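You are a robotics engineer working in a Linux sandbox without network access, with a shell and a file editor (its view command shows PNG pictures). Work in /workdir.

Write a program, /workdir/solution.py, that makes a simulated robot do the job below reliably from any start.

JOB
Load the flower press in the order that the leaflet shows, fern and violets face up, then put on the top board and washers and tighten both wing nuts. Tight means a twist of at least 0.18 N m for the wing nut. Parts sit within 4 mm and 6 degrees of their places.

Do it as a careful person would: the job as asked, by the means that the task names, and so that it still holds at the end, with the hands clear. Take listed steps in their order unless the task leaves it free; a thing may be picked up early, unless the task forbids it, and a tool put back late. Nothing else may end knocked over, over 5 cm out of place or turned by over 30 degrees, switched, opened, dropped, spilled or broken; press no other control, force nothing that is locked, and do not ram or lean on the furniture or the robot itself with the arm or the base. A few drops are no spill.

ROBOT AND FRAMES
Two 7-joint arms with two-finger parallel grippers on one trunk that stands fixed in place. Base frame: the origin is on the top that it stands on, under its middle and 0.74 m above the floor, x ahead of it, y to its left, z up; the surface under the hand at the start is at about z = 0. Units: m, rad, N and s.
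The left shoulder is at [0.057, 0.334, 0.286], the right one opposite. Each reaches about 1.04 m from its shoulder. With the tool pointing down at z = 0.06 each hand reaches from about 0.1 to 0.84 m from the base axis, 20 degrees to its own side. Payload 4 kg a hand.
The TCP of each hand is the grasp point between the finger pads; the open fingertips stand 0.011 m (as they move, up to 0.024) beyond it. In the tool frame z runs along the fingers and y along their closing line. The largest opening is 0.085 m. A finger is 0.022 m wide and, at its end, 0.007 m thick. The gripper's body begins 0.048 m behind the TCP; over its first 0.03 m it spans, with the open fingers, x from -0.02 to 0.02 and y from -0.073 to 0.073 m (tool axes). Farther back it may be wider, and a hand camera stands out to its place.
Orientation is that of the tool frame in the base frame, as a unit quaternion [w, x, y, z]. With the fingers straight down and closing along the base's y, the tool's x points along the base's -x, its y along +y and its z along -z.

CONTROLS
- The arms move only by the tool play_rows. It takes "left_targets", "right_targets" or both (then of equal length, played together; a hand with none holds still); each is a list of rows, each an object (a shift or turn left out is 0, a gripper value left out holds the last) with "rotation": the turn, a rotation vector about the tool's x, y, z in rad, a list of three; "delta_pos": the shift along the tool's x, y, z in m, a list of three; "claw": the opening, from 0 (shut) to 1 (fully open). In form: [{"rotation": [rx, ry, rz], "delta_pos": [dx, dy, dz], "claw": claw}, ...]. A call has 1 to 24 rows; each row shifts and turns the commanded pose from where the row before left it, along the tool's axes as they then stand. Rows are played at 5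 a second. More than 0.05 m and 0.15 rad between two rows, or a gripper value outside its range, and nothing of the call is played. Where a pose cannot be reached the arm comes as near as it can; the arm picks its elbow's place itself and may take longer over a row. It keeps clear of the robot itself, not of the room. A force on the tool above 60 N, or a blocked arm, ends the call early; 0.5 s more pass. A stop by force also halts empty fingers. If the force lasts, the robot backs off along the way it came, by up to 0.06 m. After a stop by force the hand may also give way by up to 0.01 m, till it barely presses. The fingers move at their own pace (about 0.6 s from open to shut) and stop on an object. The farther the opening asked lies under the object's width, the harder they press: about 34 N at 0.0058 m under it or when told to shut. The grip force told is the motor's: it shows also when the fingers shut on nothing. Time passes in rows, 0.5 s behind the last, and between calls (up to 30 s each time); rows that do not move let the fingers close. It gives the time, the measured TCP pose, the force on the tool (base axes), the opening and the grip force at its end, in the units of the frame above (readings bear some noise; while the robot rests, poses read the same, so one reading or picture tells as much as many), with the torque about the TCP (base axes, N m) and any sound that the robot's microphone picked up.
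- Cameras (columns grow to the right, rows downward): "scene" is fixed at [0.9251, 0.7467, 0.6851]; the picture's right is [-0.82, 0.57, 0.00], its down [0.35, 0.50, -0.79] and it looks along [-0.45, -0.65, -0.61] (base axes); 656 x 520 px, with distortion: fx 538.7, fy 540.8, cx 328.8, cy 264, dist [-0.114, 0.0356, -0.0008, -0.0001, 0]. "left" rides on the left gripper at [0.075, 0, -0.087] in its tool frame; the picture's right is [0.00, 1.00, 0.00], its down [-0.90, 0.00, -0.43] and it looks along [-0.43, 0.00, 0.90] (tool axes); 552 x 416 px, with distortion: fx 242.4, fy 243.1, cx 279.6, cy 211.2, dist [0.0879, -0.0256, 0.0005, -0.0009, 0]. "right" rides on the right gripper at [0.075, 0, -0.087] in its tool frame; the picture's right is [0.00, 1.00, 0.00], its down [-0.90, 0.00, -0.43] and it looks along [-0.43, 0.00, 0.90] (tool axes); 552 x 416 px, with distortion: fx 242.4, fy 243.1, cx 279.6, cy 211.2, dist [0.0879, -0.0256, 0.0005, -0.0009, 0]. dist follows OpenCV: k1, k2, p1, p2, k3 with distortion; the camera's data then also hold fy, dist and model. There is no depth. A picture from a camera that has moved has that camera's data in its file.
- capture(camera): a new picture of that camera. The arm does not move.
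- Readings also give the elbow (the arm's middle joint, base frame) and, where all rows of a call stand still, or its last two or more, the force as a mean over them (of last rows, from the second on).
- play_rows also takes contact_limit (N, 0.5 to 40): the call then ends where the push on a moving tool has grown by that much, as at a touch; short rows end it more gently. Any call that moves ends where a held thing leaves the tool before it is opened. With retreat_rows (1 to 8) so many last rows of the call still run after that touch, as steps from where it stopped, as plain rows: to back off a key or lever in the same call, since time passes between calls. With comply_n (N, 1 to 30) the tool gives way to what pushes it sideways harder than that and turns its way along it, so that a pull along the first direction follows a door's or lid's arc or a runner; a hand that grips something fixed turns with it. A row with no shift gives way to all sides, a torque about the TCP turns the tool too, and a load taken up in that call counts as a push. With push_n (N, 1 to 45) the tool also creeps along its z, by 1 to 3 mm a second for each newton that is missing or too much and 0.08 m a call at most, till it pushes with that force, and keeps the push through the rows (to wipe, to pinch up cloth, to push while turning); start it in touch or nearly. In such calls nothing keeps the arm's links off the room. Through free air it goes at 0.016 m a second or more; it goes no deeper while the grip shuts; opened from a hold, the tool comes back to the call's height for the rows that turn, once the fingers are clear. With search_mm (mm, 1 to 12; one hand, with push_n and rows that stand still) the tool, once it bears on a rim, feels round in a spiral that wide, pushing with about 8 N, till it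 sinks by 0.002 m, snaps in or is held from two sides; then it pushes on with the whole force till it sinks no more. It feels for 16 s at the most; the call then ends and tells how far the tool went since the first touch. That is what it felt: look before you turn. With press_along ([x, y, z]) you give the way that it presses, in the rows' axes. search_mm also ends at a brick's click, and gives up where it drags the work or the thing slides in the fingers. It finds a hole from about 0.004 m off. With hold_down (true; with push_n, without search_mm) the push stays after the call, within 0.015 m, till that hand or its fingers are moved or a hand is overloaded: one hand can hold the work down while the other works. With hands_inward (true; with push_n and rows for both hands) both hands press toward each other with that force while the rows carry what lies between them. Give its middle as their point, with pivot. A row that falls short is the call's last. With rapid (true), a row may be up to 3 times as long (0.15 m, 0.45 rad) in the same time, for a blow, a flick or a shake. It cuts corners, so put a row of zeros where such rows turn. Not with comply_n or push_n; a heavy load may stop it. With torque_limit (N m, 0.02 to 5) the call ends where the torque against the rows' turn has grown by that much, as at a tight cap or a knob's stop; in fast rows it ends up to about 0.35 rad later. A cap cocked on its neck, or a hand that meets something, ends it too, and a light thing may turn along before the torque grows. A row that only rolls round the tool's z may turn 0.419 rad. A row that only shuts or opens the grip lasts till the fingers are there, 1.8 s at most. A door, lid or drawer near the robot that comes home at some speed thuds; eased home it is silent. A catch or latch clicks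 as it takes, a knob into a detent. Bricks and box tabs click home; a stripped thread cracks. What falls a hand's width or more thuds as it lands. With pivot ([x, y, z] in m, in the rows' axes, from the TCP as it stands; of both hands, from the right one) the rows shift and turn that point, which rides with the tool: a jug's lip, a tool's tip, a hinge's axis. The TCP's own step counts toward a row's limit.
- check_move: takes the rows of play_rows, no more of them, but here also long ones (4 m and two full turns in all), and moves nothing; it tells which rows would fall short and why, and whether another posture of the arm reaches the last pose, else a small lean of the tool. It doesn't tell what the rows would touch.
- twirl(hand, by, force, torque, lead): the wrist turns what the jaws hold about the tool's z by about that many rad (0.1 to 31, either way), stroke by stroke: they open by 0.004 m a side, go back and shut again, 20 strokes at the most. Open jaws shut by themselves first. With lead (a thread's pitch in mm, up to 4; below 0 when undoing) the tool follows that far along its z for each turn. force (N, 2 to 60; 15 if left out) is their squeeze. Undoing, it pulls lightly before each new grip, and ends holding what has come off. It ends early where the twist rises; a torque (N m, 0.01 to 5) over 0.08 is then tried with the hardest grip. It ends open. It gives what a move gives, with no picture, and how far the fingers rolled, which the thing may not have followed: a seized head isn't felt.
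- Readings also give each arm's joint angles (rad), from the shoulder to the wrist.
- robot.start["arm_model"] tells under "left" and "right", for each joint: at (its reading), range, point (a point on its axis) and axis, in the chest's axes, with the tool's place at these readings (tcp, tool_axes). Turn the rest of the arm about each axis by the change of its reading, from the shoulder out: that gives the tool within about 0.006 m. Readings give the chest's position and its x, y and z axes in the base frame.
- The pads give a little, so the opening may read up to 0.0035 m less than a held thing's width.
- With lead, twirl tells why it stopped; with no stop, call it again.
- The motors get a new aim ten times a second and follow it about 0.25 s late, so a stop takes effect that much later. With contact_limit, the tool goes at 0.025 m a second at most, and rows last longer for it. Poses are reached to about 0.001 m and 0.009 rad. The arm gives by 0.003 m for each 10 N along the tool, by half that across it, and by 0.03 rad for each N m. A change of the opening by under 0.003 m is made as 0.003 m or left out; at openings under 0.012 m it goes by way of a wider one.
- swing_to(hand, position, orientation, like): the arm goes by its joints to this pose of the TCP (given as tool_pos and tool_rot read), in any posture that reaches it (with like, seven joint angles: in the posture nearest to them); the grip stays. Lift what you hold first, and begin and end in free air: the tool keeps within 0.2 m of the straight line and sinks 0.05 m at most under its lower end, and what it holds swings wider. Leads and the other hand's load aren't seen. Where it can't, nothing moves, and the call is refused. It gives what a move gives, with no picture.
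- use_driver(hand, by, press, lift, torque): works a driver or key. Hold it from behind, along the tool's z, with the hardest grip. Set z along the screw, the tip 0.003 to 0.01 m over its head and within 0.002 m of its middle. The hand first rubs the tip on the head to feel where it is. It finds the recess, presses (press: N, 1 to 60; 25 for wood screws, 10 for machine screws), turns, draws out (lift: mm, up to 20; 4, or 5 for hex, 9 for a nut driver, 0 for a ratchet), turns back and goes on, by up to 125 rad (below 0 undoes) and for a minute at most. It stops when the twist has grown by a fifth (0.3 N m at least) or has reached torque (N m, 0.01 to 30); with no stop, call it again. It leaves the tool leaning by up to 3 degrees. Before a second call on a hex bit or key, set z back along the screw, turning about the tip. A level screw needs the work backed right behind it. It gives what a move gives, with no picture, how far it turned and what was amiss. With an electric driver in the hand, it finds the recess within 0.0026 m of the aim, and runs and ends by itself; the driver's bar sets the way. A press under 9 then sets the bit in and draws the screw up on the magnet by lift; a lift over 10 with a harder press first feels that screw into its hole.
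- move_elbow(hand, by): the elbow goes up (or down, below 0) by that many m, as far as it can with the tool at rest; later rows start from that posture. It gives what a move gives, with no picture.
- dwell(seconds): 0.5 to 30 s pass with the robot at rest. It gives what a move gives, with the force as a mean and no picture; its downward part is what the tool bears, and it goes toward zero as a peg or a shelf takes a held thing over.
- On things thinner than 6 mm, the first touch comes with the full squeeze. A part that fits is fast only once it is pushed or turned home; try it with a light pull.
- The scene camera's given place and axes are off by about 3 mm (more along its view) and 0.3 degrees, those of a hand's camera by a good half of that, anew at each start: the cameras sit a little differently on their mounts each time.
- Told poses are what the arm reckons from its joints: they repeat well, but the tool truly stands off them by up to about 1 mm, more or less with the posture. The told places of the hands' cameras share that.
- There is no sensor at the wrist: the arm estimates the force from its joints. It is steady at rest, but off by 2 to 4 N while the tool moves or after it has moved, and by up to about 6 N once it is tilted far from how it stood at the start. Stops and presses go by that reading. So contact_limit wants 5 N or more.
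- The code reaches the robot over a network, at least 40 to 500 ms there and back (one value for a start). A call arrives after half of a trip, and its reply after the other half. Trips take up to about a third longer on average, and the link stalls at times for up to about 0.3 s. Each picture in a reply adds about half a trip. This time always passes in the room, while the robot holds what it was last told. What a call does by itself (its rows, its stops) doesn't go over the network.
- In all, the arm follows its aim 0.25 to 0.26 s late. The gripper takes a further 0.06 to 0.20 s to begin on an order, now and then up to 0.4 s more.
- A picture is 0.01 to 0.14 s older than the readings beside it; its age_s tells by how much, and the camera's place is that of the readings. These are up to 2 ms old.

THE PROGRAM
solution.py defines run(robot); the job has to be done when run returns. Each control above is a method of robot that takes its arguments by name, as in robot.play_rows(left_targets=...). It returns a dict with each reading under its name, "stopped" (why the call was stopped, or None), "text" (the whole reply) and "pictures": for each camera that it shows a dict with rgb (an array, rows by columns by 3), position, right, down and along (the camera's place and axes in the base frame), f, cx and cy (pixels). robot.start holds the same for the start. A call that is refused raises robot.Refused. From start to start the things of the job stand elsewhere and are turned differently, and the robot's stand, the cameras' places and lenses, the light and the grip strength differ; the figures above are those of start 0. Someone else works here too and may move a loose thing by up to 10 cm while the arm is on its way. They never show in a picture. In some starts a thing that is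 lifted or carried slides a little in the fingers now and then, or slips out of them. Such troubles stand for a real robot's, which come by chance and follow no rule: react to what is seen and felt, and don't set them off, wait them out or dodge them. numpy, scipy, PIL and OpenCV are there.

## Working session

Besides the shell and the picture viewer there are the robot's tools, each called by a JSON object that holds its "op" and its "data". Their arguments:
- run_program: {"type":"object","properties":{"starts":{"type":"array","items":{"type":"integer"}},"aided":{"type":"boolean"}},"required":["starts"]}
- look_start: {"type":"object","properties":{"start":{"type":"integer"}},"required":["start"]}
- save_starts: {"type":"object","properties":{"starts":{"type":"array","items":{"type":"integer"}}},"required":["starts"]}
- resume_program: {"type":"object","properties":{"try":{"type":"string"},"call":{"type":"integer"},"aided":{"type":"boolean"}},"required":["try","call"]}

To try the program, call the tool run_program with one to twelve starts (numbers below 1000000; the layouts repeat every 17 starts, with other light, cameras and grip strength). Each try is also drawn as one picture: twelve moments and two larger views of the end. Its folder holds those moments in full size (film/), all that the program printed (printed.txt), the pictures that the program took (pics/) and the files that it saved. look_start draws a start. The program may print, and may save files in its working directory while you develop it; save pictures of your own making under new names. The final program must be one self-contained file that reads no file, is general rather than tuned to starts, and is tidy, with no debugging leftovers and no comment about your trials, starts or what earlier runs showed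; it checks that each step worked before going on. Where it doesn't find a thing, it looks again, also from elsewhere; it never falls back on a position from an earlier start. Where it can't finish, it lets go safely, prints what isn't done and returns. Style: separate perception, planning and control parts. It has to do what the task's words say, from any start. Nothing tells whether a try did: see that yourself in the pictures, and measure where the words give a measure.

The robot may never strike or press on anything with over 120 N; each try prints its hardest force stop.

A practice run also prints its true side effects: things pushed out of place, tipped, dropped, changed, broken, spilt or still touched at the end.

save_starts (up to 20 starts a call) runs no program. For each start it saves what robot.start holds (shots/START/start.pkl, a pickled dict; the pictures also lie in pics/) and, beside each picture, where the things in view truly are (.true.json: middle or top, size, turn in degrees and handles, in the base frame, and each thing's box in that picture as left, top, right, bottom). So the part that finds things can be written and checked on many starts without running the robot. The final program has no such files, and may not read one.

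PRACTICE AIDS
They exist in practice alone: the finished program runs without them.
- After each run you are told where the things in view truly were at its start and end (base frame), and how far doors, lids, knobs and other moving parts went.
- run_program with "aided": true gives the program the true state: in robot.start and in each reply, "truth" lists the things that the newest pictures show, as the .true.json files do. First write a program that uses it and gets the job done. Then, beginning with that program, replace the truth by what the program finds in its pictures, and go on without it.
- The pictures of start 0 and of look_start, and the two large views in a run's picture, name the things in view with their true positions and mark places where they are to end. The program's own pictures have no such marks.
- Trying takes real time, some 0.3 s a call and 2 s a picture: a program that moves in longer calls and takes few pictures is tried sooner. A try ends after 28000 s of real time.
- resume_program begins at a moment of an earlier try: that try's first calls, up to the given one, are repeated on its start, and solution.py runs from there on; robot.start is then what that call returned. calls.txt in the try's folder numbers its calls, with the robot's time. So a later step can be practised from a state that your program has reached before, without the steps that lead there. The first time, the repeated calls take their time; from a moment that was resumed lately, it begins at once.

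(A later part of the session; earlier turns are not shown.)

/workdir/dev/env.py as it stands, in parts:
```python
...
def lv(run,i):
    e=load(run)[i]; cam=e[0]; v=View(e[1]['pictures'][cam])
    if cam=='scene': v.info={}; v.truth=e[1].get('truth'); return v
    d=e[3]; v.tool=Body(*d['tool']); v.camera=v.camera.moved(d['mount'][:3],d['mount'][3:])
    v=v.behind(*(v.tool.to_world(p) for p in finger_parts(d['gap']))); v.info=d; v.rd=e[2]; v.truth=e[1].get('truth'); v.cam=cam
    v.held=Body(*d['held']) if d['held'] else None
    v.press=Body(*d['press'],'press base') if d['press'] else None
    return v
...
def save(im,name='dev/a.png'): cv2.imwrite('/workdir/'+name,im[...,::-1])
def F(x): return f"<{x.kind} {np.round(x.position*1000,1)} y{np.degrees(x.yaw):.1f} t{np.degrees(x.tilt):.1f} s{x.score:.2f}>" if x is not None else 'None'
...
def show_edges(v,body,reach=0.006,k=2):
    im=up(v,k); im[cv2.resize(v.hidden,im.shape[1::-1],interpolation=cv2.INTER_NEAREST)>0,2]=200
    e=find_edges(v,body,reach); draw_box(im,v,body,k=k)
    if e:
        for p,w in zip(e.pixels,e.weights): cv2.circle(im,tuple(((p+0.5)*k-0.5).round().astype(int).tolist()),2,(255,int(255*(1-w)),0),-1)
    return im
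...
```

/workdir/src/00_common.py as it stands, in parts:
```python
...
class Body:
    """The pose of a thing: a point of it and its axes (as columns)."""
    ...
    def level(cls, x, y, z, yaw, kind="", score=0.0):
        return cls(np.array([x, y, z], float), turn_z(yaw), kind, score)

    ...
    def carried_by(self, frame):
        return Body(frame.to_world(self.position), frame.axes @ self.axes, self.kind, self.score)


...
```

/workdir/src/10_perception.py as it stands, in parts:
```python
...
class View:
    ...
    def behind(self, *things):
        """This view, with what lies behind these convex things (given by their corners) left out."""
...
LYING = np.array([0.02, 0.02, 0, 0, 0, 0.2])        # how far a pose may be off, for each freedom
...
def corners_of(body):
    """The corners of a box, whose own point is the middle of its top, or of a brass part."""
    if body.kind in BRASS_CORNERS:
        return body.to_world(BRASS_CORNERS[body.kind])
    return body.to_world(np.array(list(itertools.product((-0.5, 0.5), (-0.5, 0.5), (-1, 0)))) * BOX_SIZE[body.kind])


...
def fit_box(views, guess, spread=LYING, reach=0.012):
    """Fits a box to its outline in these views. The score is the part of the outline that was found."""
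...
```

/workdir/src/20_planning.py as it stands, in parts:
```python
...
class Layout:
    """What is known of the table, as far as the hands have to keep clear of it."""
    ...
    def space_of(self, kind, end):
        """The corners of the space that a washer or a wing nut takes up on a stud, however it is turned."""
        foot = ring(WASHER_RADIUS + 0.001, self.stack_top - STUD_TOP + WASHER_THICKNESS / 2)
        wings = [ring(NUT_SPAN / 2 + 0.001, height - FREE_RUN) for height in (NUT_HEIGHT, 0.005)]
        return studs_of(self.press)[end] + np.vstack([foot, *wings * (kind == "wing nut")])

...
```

```bash
cd /workdir && cat dev/env.py; sed -n 1,330p src/10_perception.py
```

```text
import glob,sys,pickle,time
sys.path.insert(0,'/workdir/dev')
exec(''.join(open(f).read() for f in sorted(glob.glob('/workdir/src/*.py'))))
from sheet import tile
from truth import truth
np.set_printoptions(precision=2,suppress=True,linewidth=200)
def hand_view(pic,gap=0.085):
    v=View(pic); v.gap=gap
    m=Body(CAMERA_OFFSET,np.column_stack([[0,1,0],unit(np.array([-0.9017,0,-0.4324])),unit(np.array([-0.4324,0,0.9017]))]))
    ax=v.camera.axes@m.axes.T; v.tool=Body(v.camera.position-ax@CAMERA_OFFSET,ax); return v
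def draw_box(im,view,b,col=(0,255,0),k=1):
    pts,_=box_outline(b.kind,b.to_local(view.eye))
    for p in view.project(b.to_world(pts)): cv2.circle(im,tuple(((p+0.5)*k-0.5).round().astype(int).tolist()),1,col,-1)
_L={}
def load(run):
    if run not in _L: _L[run]=pickle.load(open(f'/workdir/runs/{run}/log.pkl','rb'))
    return _L[run]
def lv(run,i):
    e=load(run)[i]; cam=e[0]; v=View(e[1]['pictures'][cam])
    if cam=='scene': v.info={}; v.truth=e[1].get('truth'); return v
    d=e[3]; v.tool=Body(*d['tool']); v.camera=v.camera.moved(d['mount'][:3],d['mount'][3:])
    v=v.behind(*(v.tool.to_world(p) for p in finger_parts(d['gap']))); v.info=d; v.rd=e[2]; v.truth=e[1].get('truth'); v.cam=cam
    v.held=Body(*d['held']) if d['held'] else None
    v.press=Body(*d['press'],'press base') if d['press'] else None
    return v
def up(v,k=2): return cv2.resize(np.clip(v.rgb,0,255).astype(np.uint8),None,fx=k,fy=k,interpolation=cv2.INTER_CUBIC)
def save(im,name='dev/a.png'): cv2.imwrite('/workdir/'+name,im[...,::-1])
def F(x): return f"<{x.kind} {np.round(x.position*1000,1)} y{np.degrees(x.yaw):.1f} t{np.degrees(x.tilt):.1f} s{x.score:.2f}>" if x is not None else 'None'
def tr(v,name): return [t for t in (v.truth or []) if t['name']==name]
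def show_edges(v,body,reach=0.006,k=2):
    im=up(v,k); im[cv2.resize(v.hidden,im.shape[1::-1],interpolation=cv2.INTER_NEAREST)>0,2]=200
    e=find_edges(v,body,reach); draw_box(im,v,body,k=k)
    if e:
        for p,w in zip(e.pixels,e.weights): cv2.circle(im,tuple(((p+0.5)*k-0.5).round().astype(int).tolist()),2,(255,int(255*(1-w)),0),-1)
    return im
def crop(v,parts,centre=None,half=0.03,n=300):
    c=v.project(centre if centre is not None else middle_of(parts[0])); s=v.pixel_size(centre if centre is not None else middle_of(parts[0])); z=n/(2*half/s)
    pix=c+ (np.stack(np.meshgrid(*[np.arange(n)]*2),-1)-n/2)/z
    im=cv2.remap(np.clip(v.rgb,0,255).astype(np.uint8),pix[...,0].astype(np.float32),pix[...,1].astype(np.float32),cv2.INTER_CUBIC)
    im=np.clip(255*(im/255.)**0.7,0,255).astype(np.uint8)
    for part,col in zip(parts,[(0,255,0),(0,255,255),(255,0,255)]):
        for piece in BRASS_SHAPES[part.kind]:
            q=((v.project(part.to_world(piece))-c)*z+n/2).astype(np.float32)
            cv2.polylines(im,[np.int32(cv2.convexHull(q)*16)],True,col,1,cv2.LINE_AA,4)
    return im
def layout_of(s,stack=True):
    T=truth(s); L=Layout()
    t=[t for t in T if 'base' in t['name']][0]; L.press=Body.level(*t['centre'][:2],0.02,np.radians(t['yaw']),'press base')
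    st=pickle.load(open(f'/workdir/shots/{s}/start.pkl','rb')); v=View(st['pictures']['scene']); L.leaflet=find_leaflet(v)
    for t in T:
        if 'rack' in t['name']:
            r=Body.level(*t['centre'][:2],RACK_SIZE[2],np.radians(t['yaw']),'rack')
            if sum(r.to_local(q['centre'])[0] for q in T if q['name'] in LAYER_SIZE and np.linalg.norm(r.position-q['centre'])<0.17)<0: r.axes=r.axes@turn_z(np.pi)
            L.racks.append(r)
    if stack: L.stack=['vent card','fern blotter','cover blotter','vent card','violet blotter','cover blotter','vent card','top board']
    return L


# ======================================================================================
# Perception: pictures and colours
# ======================================================================================

# A tone is log(red / green), log(green / blue) and the mean log brightness.
MATERIALS = [("table", 0.15, 0.26, 4.98), ("rack", 0.01, 0.02, 4.62), ("wood", 0.27, 0.16, 4.38),
             ("vent card", 0.26, 0.43, 4.90), ("cover blotter", 0.03, 0.05, 5.40),
             ("fern blotter", -0.19, 0.34, 5.06), ("fern blotter", -0.33, 0.42, 4.35),
             ("violet blotter", 0.29, -0.05, 5.28), ("violet blotter", 0.30, -0.50, 4.55),
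             ("brass", 0.27, 0.85, 4.40), ("dark", 0.06, 0.10, 3.20)]
MATERIAL_TONES = np.array([row[1:] for row in MATERIALS], np.float32)
TONE_SPREAD = np.array([0.05, 0.06, 0.24], np.float32)
WORK_AREA = np.array([[-0.10, -0.70], [0.95, 0.70]])


def tone_of(colours):
    logs = np.log(colours + 4)
    return np.stack([logs[..., 0] - logs[..., 1], logs[..., 1] - logs[..., 2], logs.mean(axis=-1)], axis=-1)


def material_costs(tones):
    return (((tones[..., None, :] - MATERIAL_TONES) / TONE_SPREAD) ** 2).sum(axis=-1)


def material_of(kind):
    return "wood" if kind in ("top board", "press base", "closed press") else kind


def pixel_values(image, pixels):
    flat = pixels.reshape(-1, 2).astype(np.float32)
    padded = np.resize(flat, (-(-len(flat) // 1024), 1024, 2))
    values = cv2.remap(image, padded, None, cv2.INTER_LINEAR, borderMode=cv2.BORDER_REPLICATE)
    return values.reshape(-1, *image.shape[2:])[:len(flat)].reshape(*pixels.shape[:-1], *image.shape[2:])


class View:
    """A picture with the place of its camera and, for a hand's camera, of the tool."""

    def __init__(self, picture):
        self.rgb = picture["rgb"].astype(np.float32)
        self.camera = Body(np.array(picture["position"], float),
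                           np.column_stack([picture[axis] for axis in ("right", "down", "along")]))
        self.focal = np.array([picture["f"], picture.get("fy", picture["f"])])
        self.centre = np.array([picture["cx"], picture["cy"]])
        self.distortion = np.array(picture.get("dist", np.zeros(5)), float)
        self.hidden = np.zeros(self.rgb.shape[:2], np.uint8)
        self.tool = None

    @property
    def eye(self):
        return self.camera.position

    def project(self, points, camera=None):
        local = (camera or self.camera).to_local(points)
        flat = np.clip(local[..., :2] / np.maximum(local[..., 2:], 1e-3), -1.35, 1.35)
        x, y = flat[..., 0], flat[..., 1]
        k1, k2, p1, p2, k3 = self.distortion
        r2 = x * x + y * y
        scale = 1 + r2 * (k1 + r2 * (k2 + r2 * k3)) + 2 * (p1 * y + p2 * x)
        return np.stack([x * scale + p2 * r2, y * scale + p1 * r2], axis=-1) * self.focal + self.centre

    def ray(self, pixel):
        flat = cv2.undistortPoints(((pixel - self.centre) / self.focal).reshape(1, 1, 2), np.eye(3), self.distortion)
        return self.camera.axes @ unit(np.append(flat[0, 0], 1.0))

    def inside(self, pixels, margin=1):
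        return ((pixels >= margin) & (pixels <= np.array(self.rgb.shape[1::-1]) - 1 - margin)).all(axis=-1)

    def sees(self, points, margin=1):
        """Whether the points are in the picture and not behind what is known to hide them."""
        pixels = self.project(points)
        seen = self.inside(pixels, margin) & (self.camera.to_local(points)[..., 2] > 0.02)
        return seen & (pixel_values(self.hidden, pixels) == 0)

    def pixel_size(self, point):
        return self.camera.to_local(point)[2] / self.focal[0]

    def behind(self, *things):
        """This view, with what lies behind these convex things (given by their corners) left out."""
        view = copy.copy(self)
        mask = np.zeros_like(self.hidden)
        for corners in things:
            cv2.fillConvexPoly(mask, cv2.convexHull(self.project(corners).round().astype(np.int32)), 255)
        view.hidden = self.hidden | cv2.dilate(mask, np.ones((5, 5)))
        return view

    @cached_property
    def cast(self):
        """How the tones in this picture differ from the usual ones, judged by what stands on the table."""
        ground = ground_grid(0.012, 0.0).reshape(-1, 3)
        ground = ground[self.sees(ground) & (np.linalg.norm(ground - [0.45, 0, 0], axis=1) < 0.55)]
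        cast = np.zeros(3, np.float32)
        tones = tone_of(pixel_values(self.rgb, self.project(ground))) if len(ground) else np.zeros((0, 3))
        for _ in range(6):
            nearest = material_costs(tones - cast).argmin(axis=1)
            plain = nearest < 2
            if plain.sum() > 20:
                cast = np.median(tones[plain] - MATERIAL_TONES[nearest[plain]], axis=0).astype(np.float32)
        return cast

    @cached_property
    def tones(self):
        return tone_of(cv2.GaussianBlur(self.rgb, (0, 0), 0.7)) - self.cast

    @cached_property
    def shares(self):
        costs = material_costs(self.tones)
        odds = np.exp(-0.5 * (costs - costs.min(axis=-1, keepdims=True)))
        return odds / odds.sum(axis=-1, keepdims=True)

    def share(self, *materials):
        """For each pixel, how surely it shows one of these materials."""
        return self.shares[..., [row[0] in materials for row in MATERIALS]].sum(axis=-1)

    def share_at(self, points, *materials):
        points = points[self.sees(points)]
        return pixel_values(self.share(*materials), self.project(points)).mean() if len(points) else 0.0


def finger_parts(gap):
    """The corners of the fingers' pads and links, in tool axes."""
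    tip, inner = fingertip_depth(gap), gap / 2
    pad = [(x, inner + y, tip + z) for x in (-0.011, 0.011)
           for y, z in ((0, 0), (0.007, 0), (0, -0.038), (0.014, -0.034))]
    link = [(x, y, z) for x in (-0.019, 0.019)
            for y, z in ((inner + 0.002, tip - 0.040), (inner + 0.016, tip - 0.034), (0.012, -0.070),
                         (inner + 0.034, tip - 0.055), (0.070, -0.070))]
    palm = [(x, y, z) for x, z in ((0.019, -0.048), (-0.019, -0.048), (0.037, -0.078)) for y in (0, 0.035)]
    return [np.array(part) * [1, side, 1] for part in (pad, link, palm) for side in (1, -1)]


def ground_grid(step, height):
    x, y = np.meshgrid(*(np.arange(low, high, step) for low, high in WORK_AREA.T))
    return np.stack([x, y, np.full_like(x, height)], axis=-1)


# ======================================================================================
# Perception: the leaflet
# ======================================================================================

PANEL_PITCH = np.array([0.0803, -0.0873])
FIRST_PANEL = np.array([-0.1605, 0.2265])
PANEL_SLOPE = -0.3                  # of the layers that the panels show
PRINTED_TONES = {"vent card": (0.27, 0.55, -0.50), "cover blotter": (0.0, 0.04, -0.12),
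                 "fern blotter": (-0.25, 0.28, -0.45), "violet blotter": (0.28, -0.08, -0.42),
                 "top board": (0.25, 0.08, -1.05)}          # against the paper


def panel_middle(index):
    return FIRST_PANEL + PANEL_PITCH * [index % 5, index // 5]


def leaflet_pattern(step):
    """Points on the leaflet with the brightness that its print has there."""
    def at(u, v):
        return int(1000 * u + 500 * LEAFLET_WIDTH), int(1000 * v)

    sheet = np.ones(at(LEAFLET_WIDTH / 2, LEAFLET_LENGTH)[::-1], np.float32)
    cv2.rectangle(sheet, at(-0.195, 0.274), at(0.016, 0.295), 0.6, -1)
    cv2.rectangle(sheet, at(0.047, 0.018), at(0.195, 0.074), 0.25, -1)
    cv2.line(sheet, at(-0.080, 0.060), at(0.0, 0.036), 0.25, 40)
    for index in range(11):
        u, v = panel_middle(index)
        cv2.line(sheet, at(u - 0.022, v - 0.005), at(u + 0.022, v - 0.019), 0.6, 25)
    u, v = (grid.ravel() for grid in np.meshgrid(np.arange(step / 2, LEAFLET_WIDTH, step),
                                                 np.arange(step / 2, LEAFLET_LENGTH, step)))
    brightness = pixel_values(cv2.GaussianBlur(sheet, (0, 0), 450 * step), 1000 * np.column_stack([u, v]))
    return np.column_stack([u - LEAFLET_WIDTH / 2, v, 0 * u]), unit(brightness - brightness.mean())


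def leaflet_at(x, y, yaw):
    return Body(np.array([x, y, 0.0]), turn_z(yaw) @ turn([np.pi / 2 - LEAFLET_LEAN, 0, 0]), "leaflet")


def find_leaflet(view):
    """The leaflet's pose, with the likeness of the picture to its print as the score."""
    def likeness(feet, yaw, pattern, grey):
        pixels = view.project(feet[:, None] + leaflet_at(0, 0, yaw).to_world(pattern[0]))
        values = pixel_values(grey, pixels)
        paper = np.minimum(1, np.median(values, axis=1) / 100)
        return unit(values - values.mean(axis=1, keepdims=True)) @ pattern[1] * view.inside(pixels).mean(axis=1) * paper

    grey = view.rgb.mean(axis=2) / np.exp(view.cast[2])
    feet = ground_grid(0.02, 0.0).reshape(-1, 3)
    feet = feet[view.inside(view.project(feet + 0.1 * UP)) & (np.linalg.norm(feet - [0.4, 0, 0], axis=1) < 0.5)]
    blurred, coarse, guesses = cv2.GaussianBlur(grey, (0, 0), 0.010 * view.focal[0]), leaflet_pattern(0.028), []
    for yaw in np.radians(np.arange(0, 360, 10)):
        facing = feet[unit(view.eye - feet) @ leaflet_at(0, 0, yaw).axes[:, 2] > 0.25]
        if len(facing):
            scores = likeness(facing, yaw, coarse, blurred)
            guesses += [(scores[i], *facing[i, :2], yaw) for i in np.argsort(-scores)[:3]]
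    sharp, fine, best = cv2.GaussianBlur(grey, (0, 0), 1.5), leaflet_pattern(0.008), Body.level(0, 0, 0, 0)
    for _, *guess in sorted(guesses, reverse=True)[:12]:
        guess, score = climb(lambda p: likeness(np.array([[p[0], p[1], 0]]), p[2], fine, sharp)[0],
                             np.array(guess), np.array([0.012, 0.012, 0.08]), 120)
        if score > best.score:
            best = leaflet_at(*guess)
            best.score = score
    return best


def read_leaflet(view, leaflet, kinds):
    """Orders these layers as the panels show them. Also tells how badly the worst panel matches."""
    def tone_along(middle, reach, shift):
        along = np.linspace(-reach, reach, 21)
        spots = np.vstack([middle + np.column_stack([along, PANEL_SLOPE * along + shift + across])
                           for across in (-0.0015, 0.0, 0.0015)])
        return tone_of(pixel_values(view.rgb, view.project(leaflet.to_world(np.c_[spots, 0 * spots[:, 0]]))).mean(0))

    def costs_at(shift):
        tones = np.array([tone_along(panel_middle(index), 0.022, shift) - tone_along(panel_middle(index), 0.010, 0.020)
                          for index in range(1, len(kinds) + 1)])
        return np.linalg.norm((tones[:, None] - [PRINTED_TONES[kind] for kind in kinds]) / [0.1, 0.13, 0.25], axis=-1)

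    readings = []
    for costs in map(costs_at, np.linspace(-0.004, 0.004, 9)):
        panels, chosen = linear_sum_assignment(costs)
        readings.append((costs[panels, chosen].sum(), [kinds[i] for i in chosen], costs[panels, chosen].max()))
    return min(readings)[1:]


def climb(score, start, steps, tries):
    """Maximises score from start by the simplex method. Returns the place and its score."""
    result = minimize(lambda x: -score(start + x * steps), np.zeros(len(start)), method="Nelder-Mead",
                      options={"initial_simplex": np.eye(len(start) + 1, len(start), -1), "maxfev": tries,
                               "xatol": 0.02, "fatol": np.inf})
    return start + result.x * steps, -result.fun


# ======================================================================================
# Perception: the boxes, which are the press base, the layers and the racks
# ======================================================================================

BOX_SIZE = {**LAYER_SIZE, "press base": BASE_SIZE, "closed press": BASE_SIZE, "rack": RACK_SIZE}
LYING = np.array([0.02, 0.02, 0, 0, 0, 0.2])        # how far a pose may be off, for each freedom
HELD = np.array([0.006, 0.0005, 0.003, 0.01, 0.08, 0.01])
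ANYHOW = np.array([0.02, 0.02, 0.01, 0.15, 0.15, 0.2])
BLOOM = 0.27                        # bright areas look this many pixels too wide
MOUNT_SPREAD = np.array([0.0012, 0.0012, 0.004, 0.002, 0.002, 0.002])


def in_plain_sight(view, leaflet, points):
    """Whether the view shows these points, with neither the fingers nor the leaflet in front of them."""
    if leaflet is None:
        return view.sees(points)
    near, far = leaflet.to_local(view.eye), leaflet.to_local(points)
    crossing = near + (far - near) * (near[2] / np.where(far[..., 2:] == near[2], 1e-9, near[2] - far[..., 2:]))
    half = np.array([LEAFLET_WIDTH, LEAFLET_LENGTH]) / 2
    on_sheet = np.abs(crossing[..., :2] - [0, half[1]]) < half + 0.006
    return view.sees(points) & ~(on_sheet.all(axis=-1) & (near[2] * far[..., 2] < 0))


def find_boxes(view, leaflet, kind, top, count, under=()):
    """The likeliest places for a level box of this kind, with its top at that height, under these materials."""
    step, size = 0.005, np.array(BOX_SIZE[kind])
    ground = ground_grid(step, top)
    materials = (material_of(kind), *under)
    evidence = np.where(in_plain_sight(view, leaflet, ground),
                        pixel_values(view.share(*materials), view.project(ground)), 0.3)
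    half = int(np.hypot(*size[:2]) / 2 / step) + 6
    offsets = np.stack(np.meshgrid(*[np.arange(-half, half + 1) * step] * 2), axis=-1)
    yaws, scores = np.radians(np.arange(0, 180, 5)), []
    for yaw in yaws:
        excess = (np.abs(offsets @ turn_z(yaw)[:2, :2]) - size[:2] / 2).max(axis=-1)
        within, around = (excess < 0) & (excess > -0.035), (excess > 0.003) & (excess < 0.022)
        scores.append(cv2.filter2D(evidence, -1, within / within.sum() - around / around.sum(),
                                   borderType=cv2.BORDER_CONSTANT))
    best, best_yaw, found = np.max(scores, axis=0), yaws[np.argmax(scores, axis=0)], []
    while len(found) < count and best.max() > 0.25:
        peak = np.unravel_index(best.argmax(), best.shape)
        found.append(Body.level(*ground[peak][:2], top, best_yaw[peak], kind, best[peak]))
        best[(np.abs(found[-1].to_local(ground)[..., :2]) < size[:2] * 0.7).all(axis=-1)] = 0
    return found


def corners_of(body):
    """The corners of a box, whose own point is the middle of its top, or of a brass part."""
    if body.kind in BRASS_CORNERS:
        return body.to_world(BRASS_CORNERS[body.kind])
    return body.to_world(np.array(list(itertools.product((-0.5, 0.5), (-0.5, 0.5), (-1, 0)))) * BOX_SIZE[body.kind])


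def box_outline(kind, eye):
    """Points on the outline that a box shows to the eye, with the outward direction at each.

    The top board's sides merge with its shadow, so only its top face counts. The closed press has
    the sides of its base and the ends of its top board.
    """
    size, points, outward = BOX_SIZE[kind], [], []
    bevel = 0.001 if size is BASE_SIZE else 0.0
    for axis, sign in itertools.product((0, 1), (1, -1)):
        side = np.zeros((24 if axis else 12, 3))
        side[:, axis] = sign * size[axis] / 2
        side[:, 1 - axis] = np.linspace(-1, 1, len(side)) * (size[1 - axis] / 2 - 0.005)
        side[:, 2] = bevel - size[2] if sign * eye[axis] > size[axis] / 2 and kind != "top board" else -bevel
        if kind == "closed press" and axis == 0:
            side[:, 1:] = side[:, 1:] * [0.6, 0] + [0, FULL_STACK]
        points.append(side)
        outward.append(np.tile(sign * np.eye(3)[axis], (len(side), 1)))
    return np.vstack(points), np.vstack(outward)


@dataclass
class Edges:
    """Where points of a box's outline were found in a view."""
    view: View
    points: np.ndarray
    on_end: np.ndarray
    pixels: np.ndarray
    normals: np.ndarray
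    weights: np.ndarray

    def misses(self, body, camera=None):
        return ((self.view.project(body.to_world(self.points), camera) - self.pixels) * self.normals).sum(axis=1)


def find_edges(view, body, reach):
    """Searches across the expected outline, within reach, for the edge of the box's own colour."""
    points, outward = box_outline(body.kind, body.to_local(view.eye))
    seen = view.sees(body.to_world(points), 3)
    points, outward = points[seen], outward[seen]
    if len(points) < 8:
        return None
    pixels = view.project(body.to_world(points))
    along = unit(view.project(body.to_world(points + 0.001 * np.cross(UP, outward))) - pixels)
    normals = along[:, ::-1] * [1, -1]
    outside = view.project(body.to_world(points + 0.001 * outward)) - pixels
    normals *= np.sign((outside * normals).sum(axis=1))[:, None]
```

```bash
cd /workdir && sed -n 330,416p src/10_perception.py; cat > dev/p1.py <<'EOF'
exec(open('/workdir/dev/env.py').read())
ims=[]
for run,i,guess in (('046_start1718',43,(0.4502,-0.0199,90)),('046_start1718',46,(0.4502,-0.0199,90)),('046_start1718',48,(0.4502,-0.0199,90)),('046_start1719',52,None),('046_start1719',66,None),('046_start1723',67,None)):
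    v=lv(run,i); p=v.press if guess is None else Body.level(*guess[:2],0.02,np.radians(guess[2]))
    L=Layout(press=p,stack=v.info['stack'])
    if v.held: v=v.behind(corners_of(v.held.carried_by(v.tool)))
    v=v.behind(*[L.space_of('wing nut',e) for e in (0,1)]); g=Body(p.position,p.axes,'closed press')
    f=fit_box([v],g,LYING+[0,0,0.0005,0,0,0],0.006); print(run,i,F(g),F(f),v.cast)
    ims.append(show_edges(v,g)[:,280:820])
save(np.vstack([np.hstack(ims[:3]),np.hstack(ims[3:])]))
EOF
python3 dev/p1.py
```

```text
    normals *= np.sign((outside * normals).sum(axis=1))[:, None]

    span = max(2.0, reach / view.pixel_size(body.position))
    offsets = np.arange(-span - 4, span + 4, 0.5)
    lines = pixels[:, None] + offsets[:, None] * normals[:, None]
    colours = np.mean([pixel_values(view.rgb, lines + aside * along[:, None]) for aside in (-1.5, -0.5, 0.5, 1.5)], 0)
    inner = body.to_world(np.maximum(points, [-1, -1, 0]) - 0.005 * outward)
    inner = inner[view.sees(inner)] if view.sees(inner).sum() > 4 else inner
    own = np.median(tone_of(pixel_values(view.rgb, view.project(inner))), axis=0)
    difference = tone_of(colours) - own
    alike = np.exp(-0.5 * ((difference / [0.09, 0.11, 0.45]) ** 2).sum(axis=-1))
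    if BOX_SIZE[body.kind] is BASE_SIZE:
        alike[difference[..., 2] < -0.15] = 1.0     # its shaded sides
    slope = np.linalg.norm(ndimage.gaussian_filter1d(colours, 1.2, axis=1, order=1), axis=-1)
    merit = (slope * np.roll(alike, 5, axis=1) * (1 - 0.7 * np.roll(alike, -5, axis=1))
             * (slope >= ndimage.maximum_filter1d(slope, 3, axis=1)) * np.exp(-0.5 * (offsets / span) ** 2))
    rows, best = np.arange(len(points)), merit[:, 5:-5].argmax(axis=1) + 5
    before, peak, after = (slope[rows, best + shift] for shift in (-1, 0, 1))
    found = offsets[best] + np.clip(0.25 * (after - before) / np.maximum(2 * peak - before - after, 1e-6), -0.5, 0.5)
    found += BLOOM * np.sign((colours[rows, best + 4] - colours[rows, best - 4]).sum(axis=1))
    return Edges(view, points, outward[:, 0] != 0, pixels + found[:, None] * normals, normals,
                 np.minimum(1.0, merit[rows, best] / 1.2))


def best_change(misses, spread, tolerance):
    """The change of the freedoms that best cancels misses(change), heeding their spread and not strays."""
    free = spread > 0

    def change(scaled):
        return np.eye(len(spread))[free].T @ scaled * spread

    def residuals(scaled):
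        errors, weights = misses(change(scaled))
        return np.concatenate([weights * np.sign(errors) * np.sqrt(np.log1p((errors / tolerance) ** 2)), scaled])

    return change(least_squares(residuals, np.zeros(free.sum()), method="lm", diff_step=None, xtol=1e-4).x)


def fit_box(views, guess, spread=LYING, reach=0.012):
    """Fits a box to its outline in these views. The score is the part of the outline that was found."""
    body, edges = guess, []
    for stage in (1.0, 0.6, 0.3, 0.1):
        edges = [found for found in (find_edges(view, body, reach * stage) for view in views) if found]
        if not edges:
            return Body(guess.position, guess.axes, guess.kind, 0.0)
        weights = np.concatenate([found.weights for found in edges])
        change = best_change(lambda c: (np.concatenate([found.misses(guess.moved(c[:3], c[3:])) for found in edges]),
                                        weights), spread, 0.4 + 2.5 * stage)
        body = guess.moved(change[:3], change[3:])
    hits = np.concatenate([(np.abs(found.misses(body)) < 1.2) * found.weights for found in edges])
    on_end = np.concatenate([found.on_end for found in edges])
    body.score = min(hits[part].sum() / max(part.sum(), least) for part, least in ((on_end, 8), (~on_end, 14)))
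    return body


def find_racks(view, leaflet):
    racks = find_boxes(view, leaflet, "rack", RACK_SIZE[2], 2, (*LAYER_SIZE, "wood", "dark"))
    return [fit_box([view], rack) for rack in racks if rack.score > 0.68]


def lies_at(view, expected):
    """Whether the view shows this box within a few millimetres of where it is expected."""
    box = fit_box([view], expected, np.array([0.004, 0.004, 0.003, 0.015, 0.06, 0.04]), 0.006)
    error = np.abs(corners_of(box) - corners_of(expected)).max(axis=0)
    return bool(box.score > 0.5 and has_its_colour(view, box) and (error < [0.004, 0.004, 0.007]).all())


def has_its_colour(view, body):
    size = BOX_SIZE[body.kind]
    rim = [(u * size[0], side * (size[1] / 2 - 0.005), 0) for u in np.linspace(-0.46, 0.46, 15) for side in (1, -1)]
    materials = (body.kind, "rack") if body.kind == "cover blotter" else (material_of(body.kind),)
    return view.share_at(body.to_world(rim), *materials) > 0.5


def recognise_box(views, leaflet, guess, spread=LYING, under=()):
    """The box that was last known to be at guess, also if it has been moved a little; else None."""
    def attempts():
        yield guess
        nearby = find_boxes(views[0], leaflet, guess.kind, guess.position[2], 3, under)
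        yield from (box for box in nearby if np.linalg.norm(box.position - guess.position) < 0.14)

    for attempt in attempts():
        box = fit_box(views, attempt, spread)
        if box.score > 0.55 and has_its_colour(views[0], box):
            return box
    return None

046_start1718 43 <closed press [450.2 -19.9  20. ] y90.0 t0.0 s0.00> <closed press [449.1 -19.4  19.6] y89.8 t0.0 s0.50> [-0.04 -0.02 -0.06]
046_start1718 46 <closed press [450.2 -19.9  20. ] y90.0 t0.0 s0.00> <closed press [449.3 -19.2  19.5] y89.9 t0.0 s0.79> [-0.04 -0.03 -0.12]
046_start1718 48 <closed press [450.2 -19.9  20. ] y90.0 t0.0 s0.00> <closed press [450.4 -19.8  19.7] y90.0 t0.0 s0.00> [-0.04 -0.03 -0.11]
046_start1719 52 <closed press [406.   23.5  20. ] y136.0 t0.0 s0.00> <closed press [406.3  23.3  19.5] y136.1 t0.0 s0.00> [-0.01  0.06 -0.03]
046_start1719 66 <closed press [406.5  23.1  20. ] y136.0 t0.0 s0.00> <closed press [405.8  23.   19.6] y136.0 t0.0 s0.09> [-0.01  0.04  0.09]
046_start1723 67 <closed press [443.7  18.6  20. ] y44.9 t0.0 s0.00> <closed press [443.3  19.7  19.7] y45.2 t0.0 s0.12> [-0.01 -0.04  0.11]
```

View /workdir/dev/a.png

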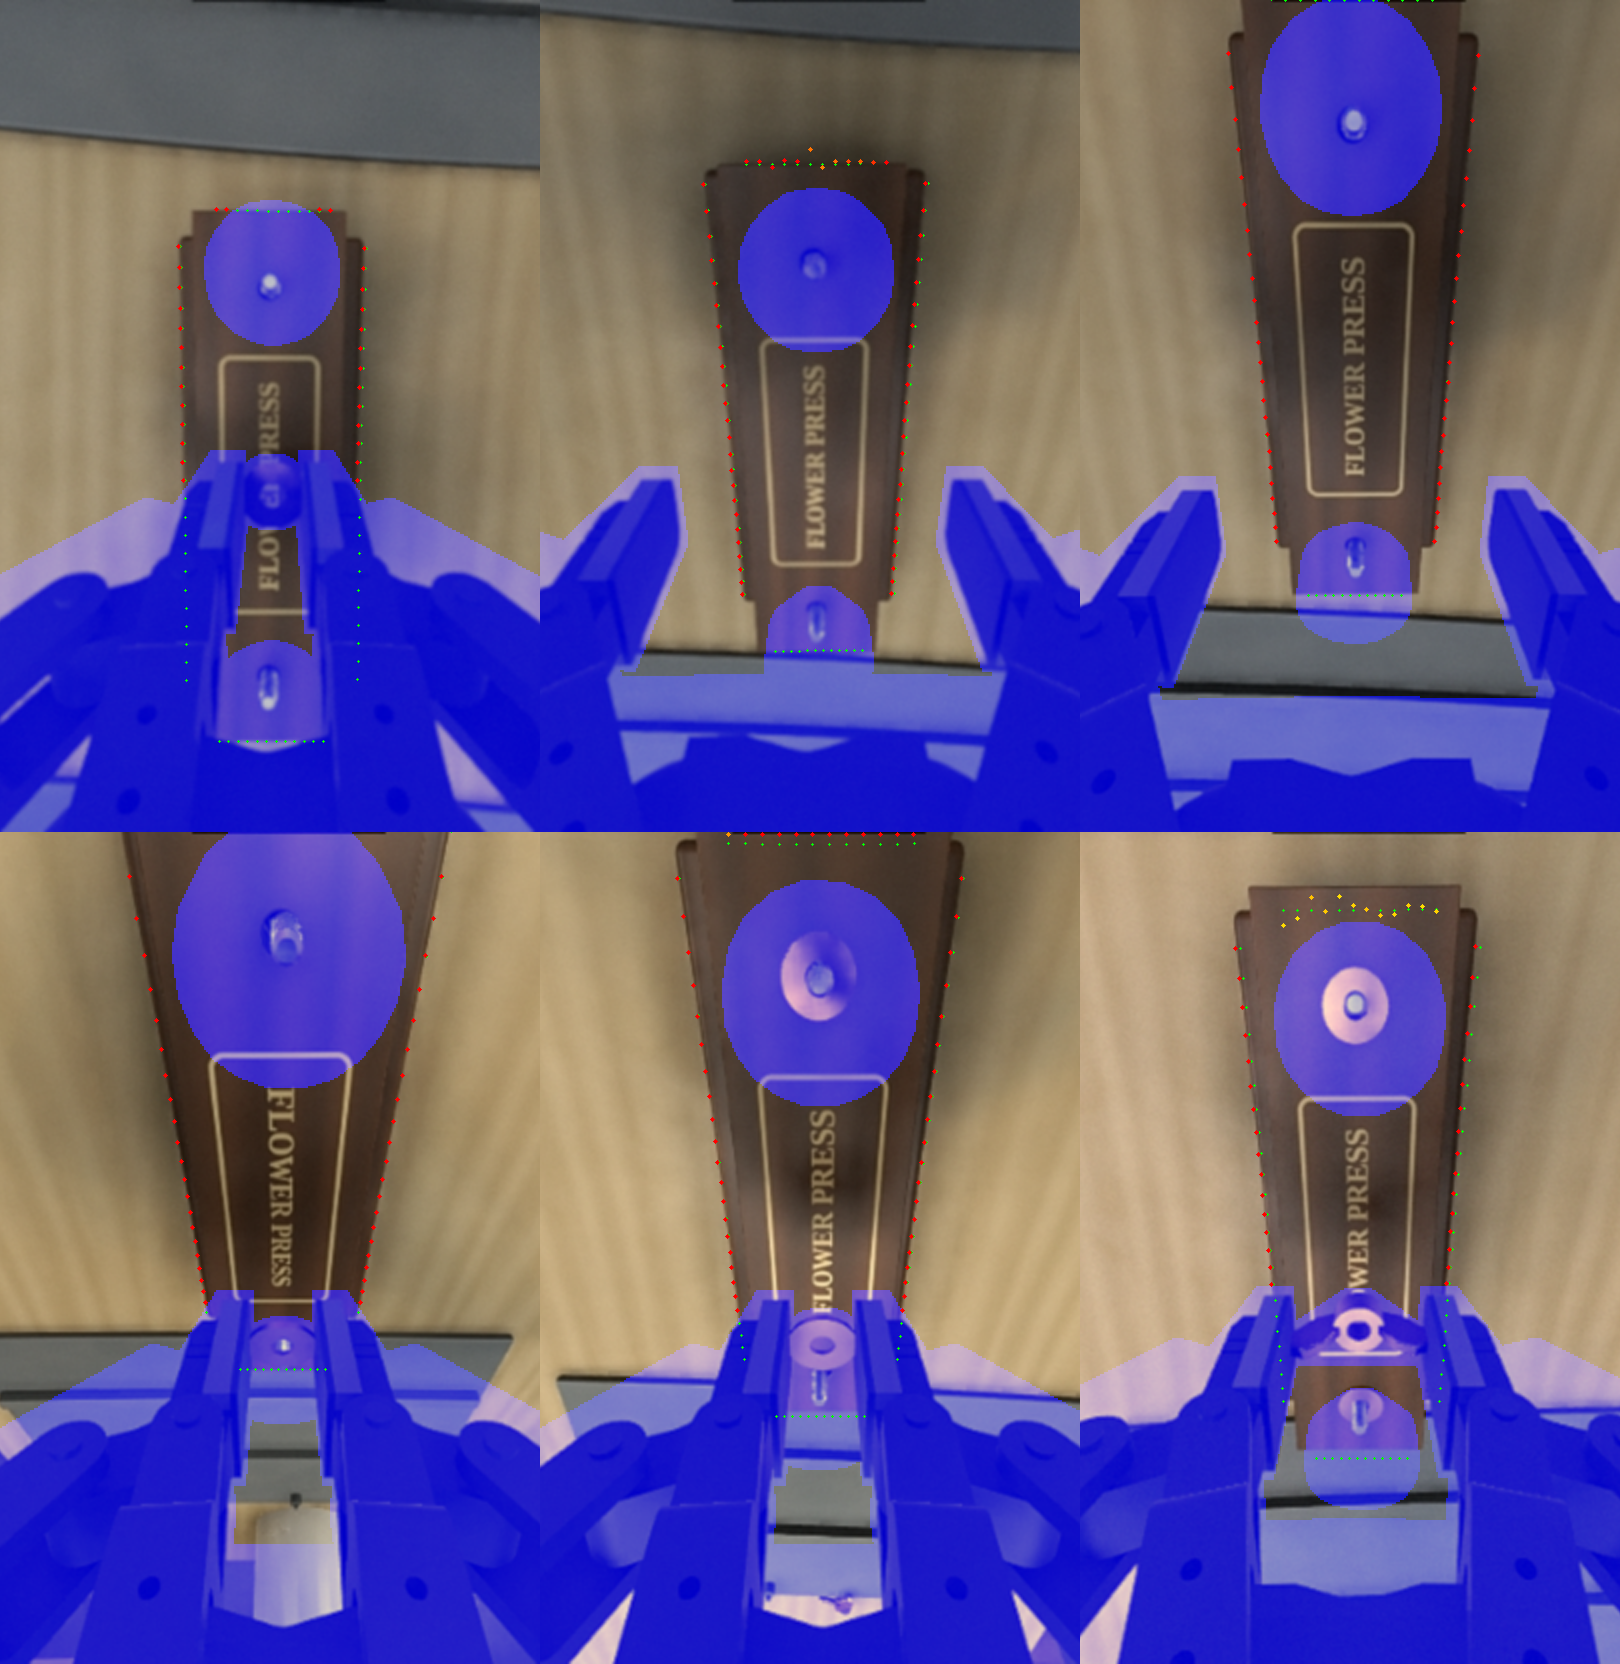

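```bash
cd /workdir && grep -n "press_lookout" src/*.py; sed -n '/^def press_lookout/,/^def look_pairs/p' src/2*.py; sed -n 1,112p src/40_scout.py; sed -n '/    def space_of/,/^$/p' src/20_planning.py
```

```text
src/21_grasps.py:334:def press_lookout(press, yaw, pitch=0.0):
src/40_scout.py:89:            lookouts = [press_lookout(press, press.yaw + turned) for turned in (0, np.pi)] + cross_lookouts(press)[:2]
src/40_scout.py:139:        return begin(ranked([Option(arm, [press_lookout(press, press.yaw + turned)], gap=0.07)
src/41_skills.py:224:                    lookouts = cross_lookouts(press) if end is None else [press_lookout(press, hover[3], pitch)]
src/41_skills.py:331:        return [Option(holder, [press_lookout(press, press.yaw + turned), raised(pose, 0.06)], [pose],
def press_lookout(press, yaw, pitch=0.0):
    """A pose along the press from which the hand sees both its sides and at least one end."""
    return np.array([*press.position[:2], TRAVEL_HEIGHT, yaw, pitch, 0])


def cross_lookouts(press):
    """Poses across the press, from which the hand sees both its ends past a held layer."""
    return [np.array([*(press.position + back * heading(yaw))[:2], 0.15, yaw, 0, 0])
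            for back in (CAMERA_OFFSET[0], 0.045) for yaw in (press.yaw + np.pi / 2, press.yaw - np.pi / 2)]


def stop_poses(layout, stud):
    """Poses for fingers that keep the press from turning along with the nut on this stud.

    They stand beside the far end of the top board, on the side that it would swing to.
    """
    away = unit((layout.press.position - stud) * [1, 1, 0])
    aside, poses = np.cross(away, UP), []
    for yaw, pitch in itertools.product(layout.press.yaw + ALL_YAWS, (0, 0.25, -0.25, 0.5, -0.5)):
        pose = np.array([0, 0, 0, yaw, pitch, 0])
        points = fingertip_points(STOP_GAP) @ tool_axes(pose).T
        points = points[np.argsort(points @ aside)]
        bearing = points[points[:, 2] < points[:, 2].min() + 0.014][0]
        place = layout.press.position * [1, 1, 0] + 0.082 * away + (LAYER_SIZE["top board"][1] / 2 + 0.0025) * aside
        if (bearing - points[0]) @ aside < 0.004:
            poses.append(shifted(pose, place + (layout.stack_top - 0.014) * UP - [*bearing[:2], points[:, 2].min()]))
    return poses


def nut_strokes(nut, seat, side):
    """(cost, first pose, poses of a stroke) for turning a nut on its stud, with the pads on both sides of its hub."""
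    hub = [*nut.position[:2], seat + 0.0045 + fingertip_depth(2 * HUB_RADIUS)]
    strokes = []
    for last in ALL_YAWS:
        stroke = [np.array([*hub, last + angle, 0, 0]) for angle in np.linspace(np.pi, -FEELING_TURN, 8)]
        off_centre = abs(reference_posture(side, stroke[3][None])[4][0] % (2 * np.pi) - np.pi)
        if off_centre < 1.0:
            strokes.append((40 * off_centre, np.array([*hub, last + (nut.yaw - last) % np.pi, 0, 0]), stroke))
    return strokes


def turning_sweep(side, stud):
    """Capsules round an arm that looks at the nut on this stud and turns it."""
    poses = np.array([[*(stud + height * UP), 0, 0, 0] for height in (0.012, 0.085)])
    capsules = [(stud + 0.05 * UP, stud + 0.09 * UP, 0.065), (stud + 0.11 * UP, stud + 0.17 * UP, 0.101)]
    for elbow, wrist in zip(*reference_posture(side, poses)[:2]):
        capsules += [(stud, wrist, 0.047), (wrist, elbow, 0.047), (elbow, shoulder(side), 0.047)]
    return capsules


# ======================================================================================
# The job: looking for things
# ======================================================================================

STRAYING = 0.11                         # how far beyond the racks a lost thing is looked for
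SURVEY_SPOTS = [np.array([x, y, 0.0]) for x in (0.45, 0.2, 0.7) for y in (0.0, 0.32, -0.32)]


class Scout:
    """Moves the cameras to find things, and keeps the layout up to date."""

    def __init__(self, robot, arms, layout):
        self.robot, self.arms, self.layout = robot, arms, layout
        self.brass = []                 # washers and nuts that still lie about

    def view_of(self, target, distance):
        options = [Option(arm, [viewpoint(target, distance, yaw, pitch)], cost=20 * abs(pitch - 0.3))
                   for arm in self.arms for yaw in ALL_YAWS[::2] for pitch in (0.44, 0.2, -0.1)]
        return begin(ranked(options)).arm.look()

    def overviews(self, near=SURVEY_SPOTS[0]):
        """Yields pictures of the table: the scene camera's, then the hands' from one place after another."""
        for arm in self.arms:
            arm.park()
        yield View(self.robot.capture(camera="scene")["pictures"]["scene"])
        near = near * [1, 1, 0]
        others = [spot for spot in SURVEY_SPOTS if np.linalg.norm(spot - near) > 0.1]
        for spot in [near, *sorted(others, key=lambda spot: np.linalg.norm(spot - near))]:
            with suppress(NoWay):
                yield self.view_of(spot, 0.40 + 0.5 * self.layout.floor)

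    def survey(self):
        """Finds the leaflet, the racks, the press and the layers. Returns the layers' order."""
        layout, order = self.layout, None
        kinds = [kind for kind, count in LAYER_COUNT.items() for _ in range(count)]
        for view in self.overviews():
            if order is None:
                leaflet = find_leaflet(view)
                if leaflet.score > 0.65:
                    layout.leaflet, layout.floor = leaflet, 0.0
                    reading, doubt = read_leaflet(view, leaflet, kinds)
                    order = reading if doubt < 3.5 else None
            self.note_boxes(view)
            if order and layout.press and len(layout.racks) == 2:
                return order
        raise Trouble("the leaflet, the press or a rack is not to be seen")

    def survey_again(self):
        """Looks whether the leaflet or a rack has been moved."""
        layout, view = self.layout, next(self.overviews())
        leaflet = find_leaflet(view)
        if leaflet.score > 0.65 and apart(leaflet, layout.leaflet) > 0.015:
            layout.leaflet = leaflet
        for rack, known in itertools.product(find_racks(view, layout.leaflet), layout.racks):
            if 0.015 < apart(rack, known) < 0.14:
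                known.position, known.axes = rack.position, turn_z(same_way_round(rack.yaw, known.yaw))

    def note_boxes(self, view):
        layout = self.layout
        for rack in find_racks(view, layout.leaflet):
            if all(apart(rack, known) > 0.2 for known in layout.racks):
                layout.racks.append(rack)
        if layout.press is None:
            for press in find_boxes(view, layout.leaflet, "press base", BASE_SIZE[2], 3):
                if press.score > 0.68 and not self.rack_under(press):
                    layout.press = fit_box([view], press)
                    break
        for kind, count in LAYER_COUNT.items():
            for layer in find_boxes(view, layout.leaflet, kind, RAIL_TOP + LAYER_SIZE[kind][2], count + 2):
                known = [other for other in layout.layers if other.kind == kind]
                if (layer.score > 0.5 and self.rack_under(layer) and len(known) < count
                        and all(apart(layer, other) > 0.04 for other in layout.layers)):
                    layer = fit_box([view], layer)
                    layout.layers += [layer] if layer.score > 0.4 else []
        for rack in layout.racks:
            if sum(rack.to_local(layer.position)[0] for layer in layout.layers if self.rack_under(layer) is rack) < 0:
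                rack.axes = rack.axes @ turn_z(np.pi)

    def rack_under(self, thing):
        return next((rack for rack in self.layout.racks
                     if (np.abs(rack.to_local(thing.position)[:2]) < np.array(RACK_SIZE[:2]) / 2).all()), None)

    def calibrate(self, arm):
        """Learns how a hand's camera sits, by looking at the press from two opposite sides."""
        for _ in range(3):
            press = self.layout.press
            lookouts = [press_lookout(press, press.yaw + turned) for turned in (0, np.pi)] + cross_lookouts(press)[:2]
            option = begin(ranked([Option(arm, [a, b], cost=30 * np.cos(a[3] - b[3]))
                                   for a, b in itertools.permutations(lookouts, 2)]))
            views = [arm.look()]
            arm.travel(option.free[1])
            views.append(arm.look())
            spread = LYING + [0, 0, 0.005, 0, 0, 0]
            found = [recognise_box([view], self.layout.leaflet, press, spread) for view in views]
            if all(found) and apart(*found) < 0.012:
                guess = Body.level(*found[1].position[:2], BASE_SIZE[2], found[1].yaw, press.kind)
                arm.mount = fit_mount(views, guess)
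                self.layout.press = fit_box(views, guess)
                return
            self.search_press()
        raise Trouble("the press base is not to be seen from close by")

    def search_press(self):
        layout = self.layout
        for view in self.overviews(layout.press.position):
            found = find_boxes(view, layout.leaflet, "press base", BASE_SIZE[2], 3, map(material_of, layout.stack))
            found = [press for press in found if press.score > 0.55 and apart(press, layout.press) < 0.15]
            if found:
                yaw = same_way_round(found[0].yaw, layout.press.yaw)
                layout.press = Body.level(*found[0].position, yaw, "press base")
    def space_of(self, kind, end):
        """The corners of the space that a washer or a wing nut takes up on a stud, however it is turned."""
        foot = ring(WASHER_RADIUS + 0.001, self.stack_top - STUD_TOP + WASHER_THICKNESS / 2)
        wings = [ring(NUT_SPAN / 2 + 0.001, height - FREE_RUN) for height in (NUT_HEIGHT, 0.005)]
        return studs_of(self.press)[end] + np.vstack([foot, *wings * (kind == "wing nut")])
```

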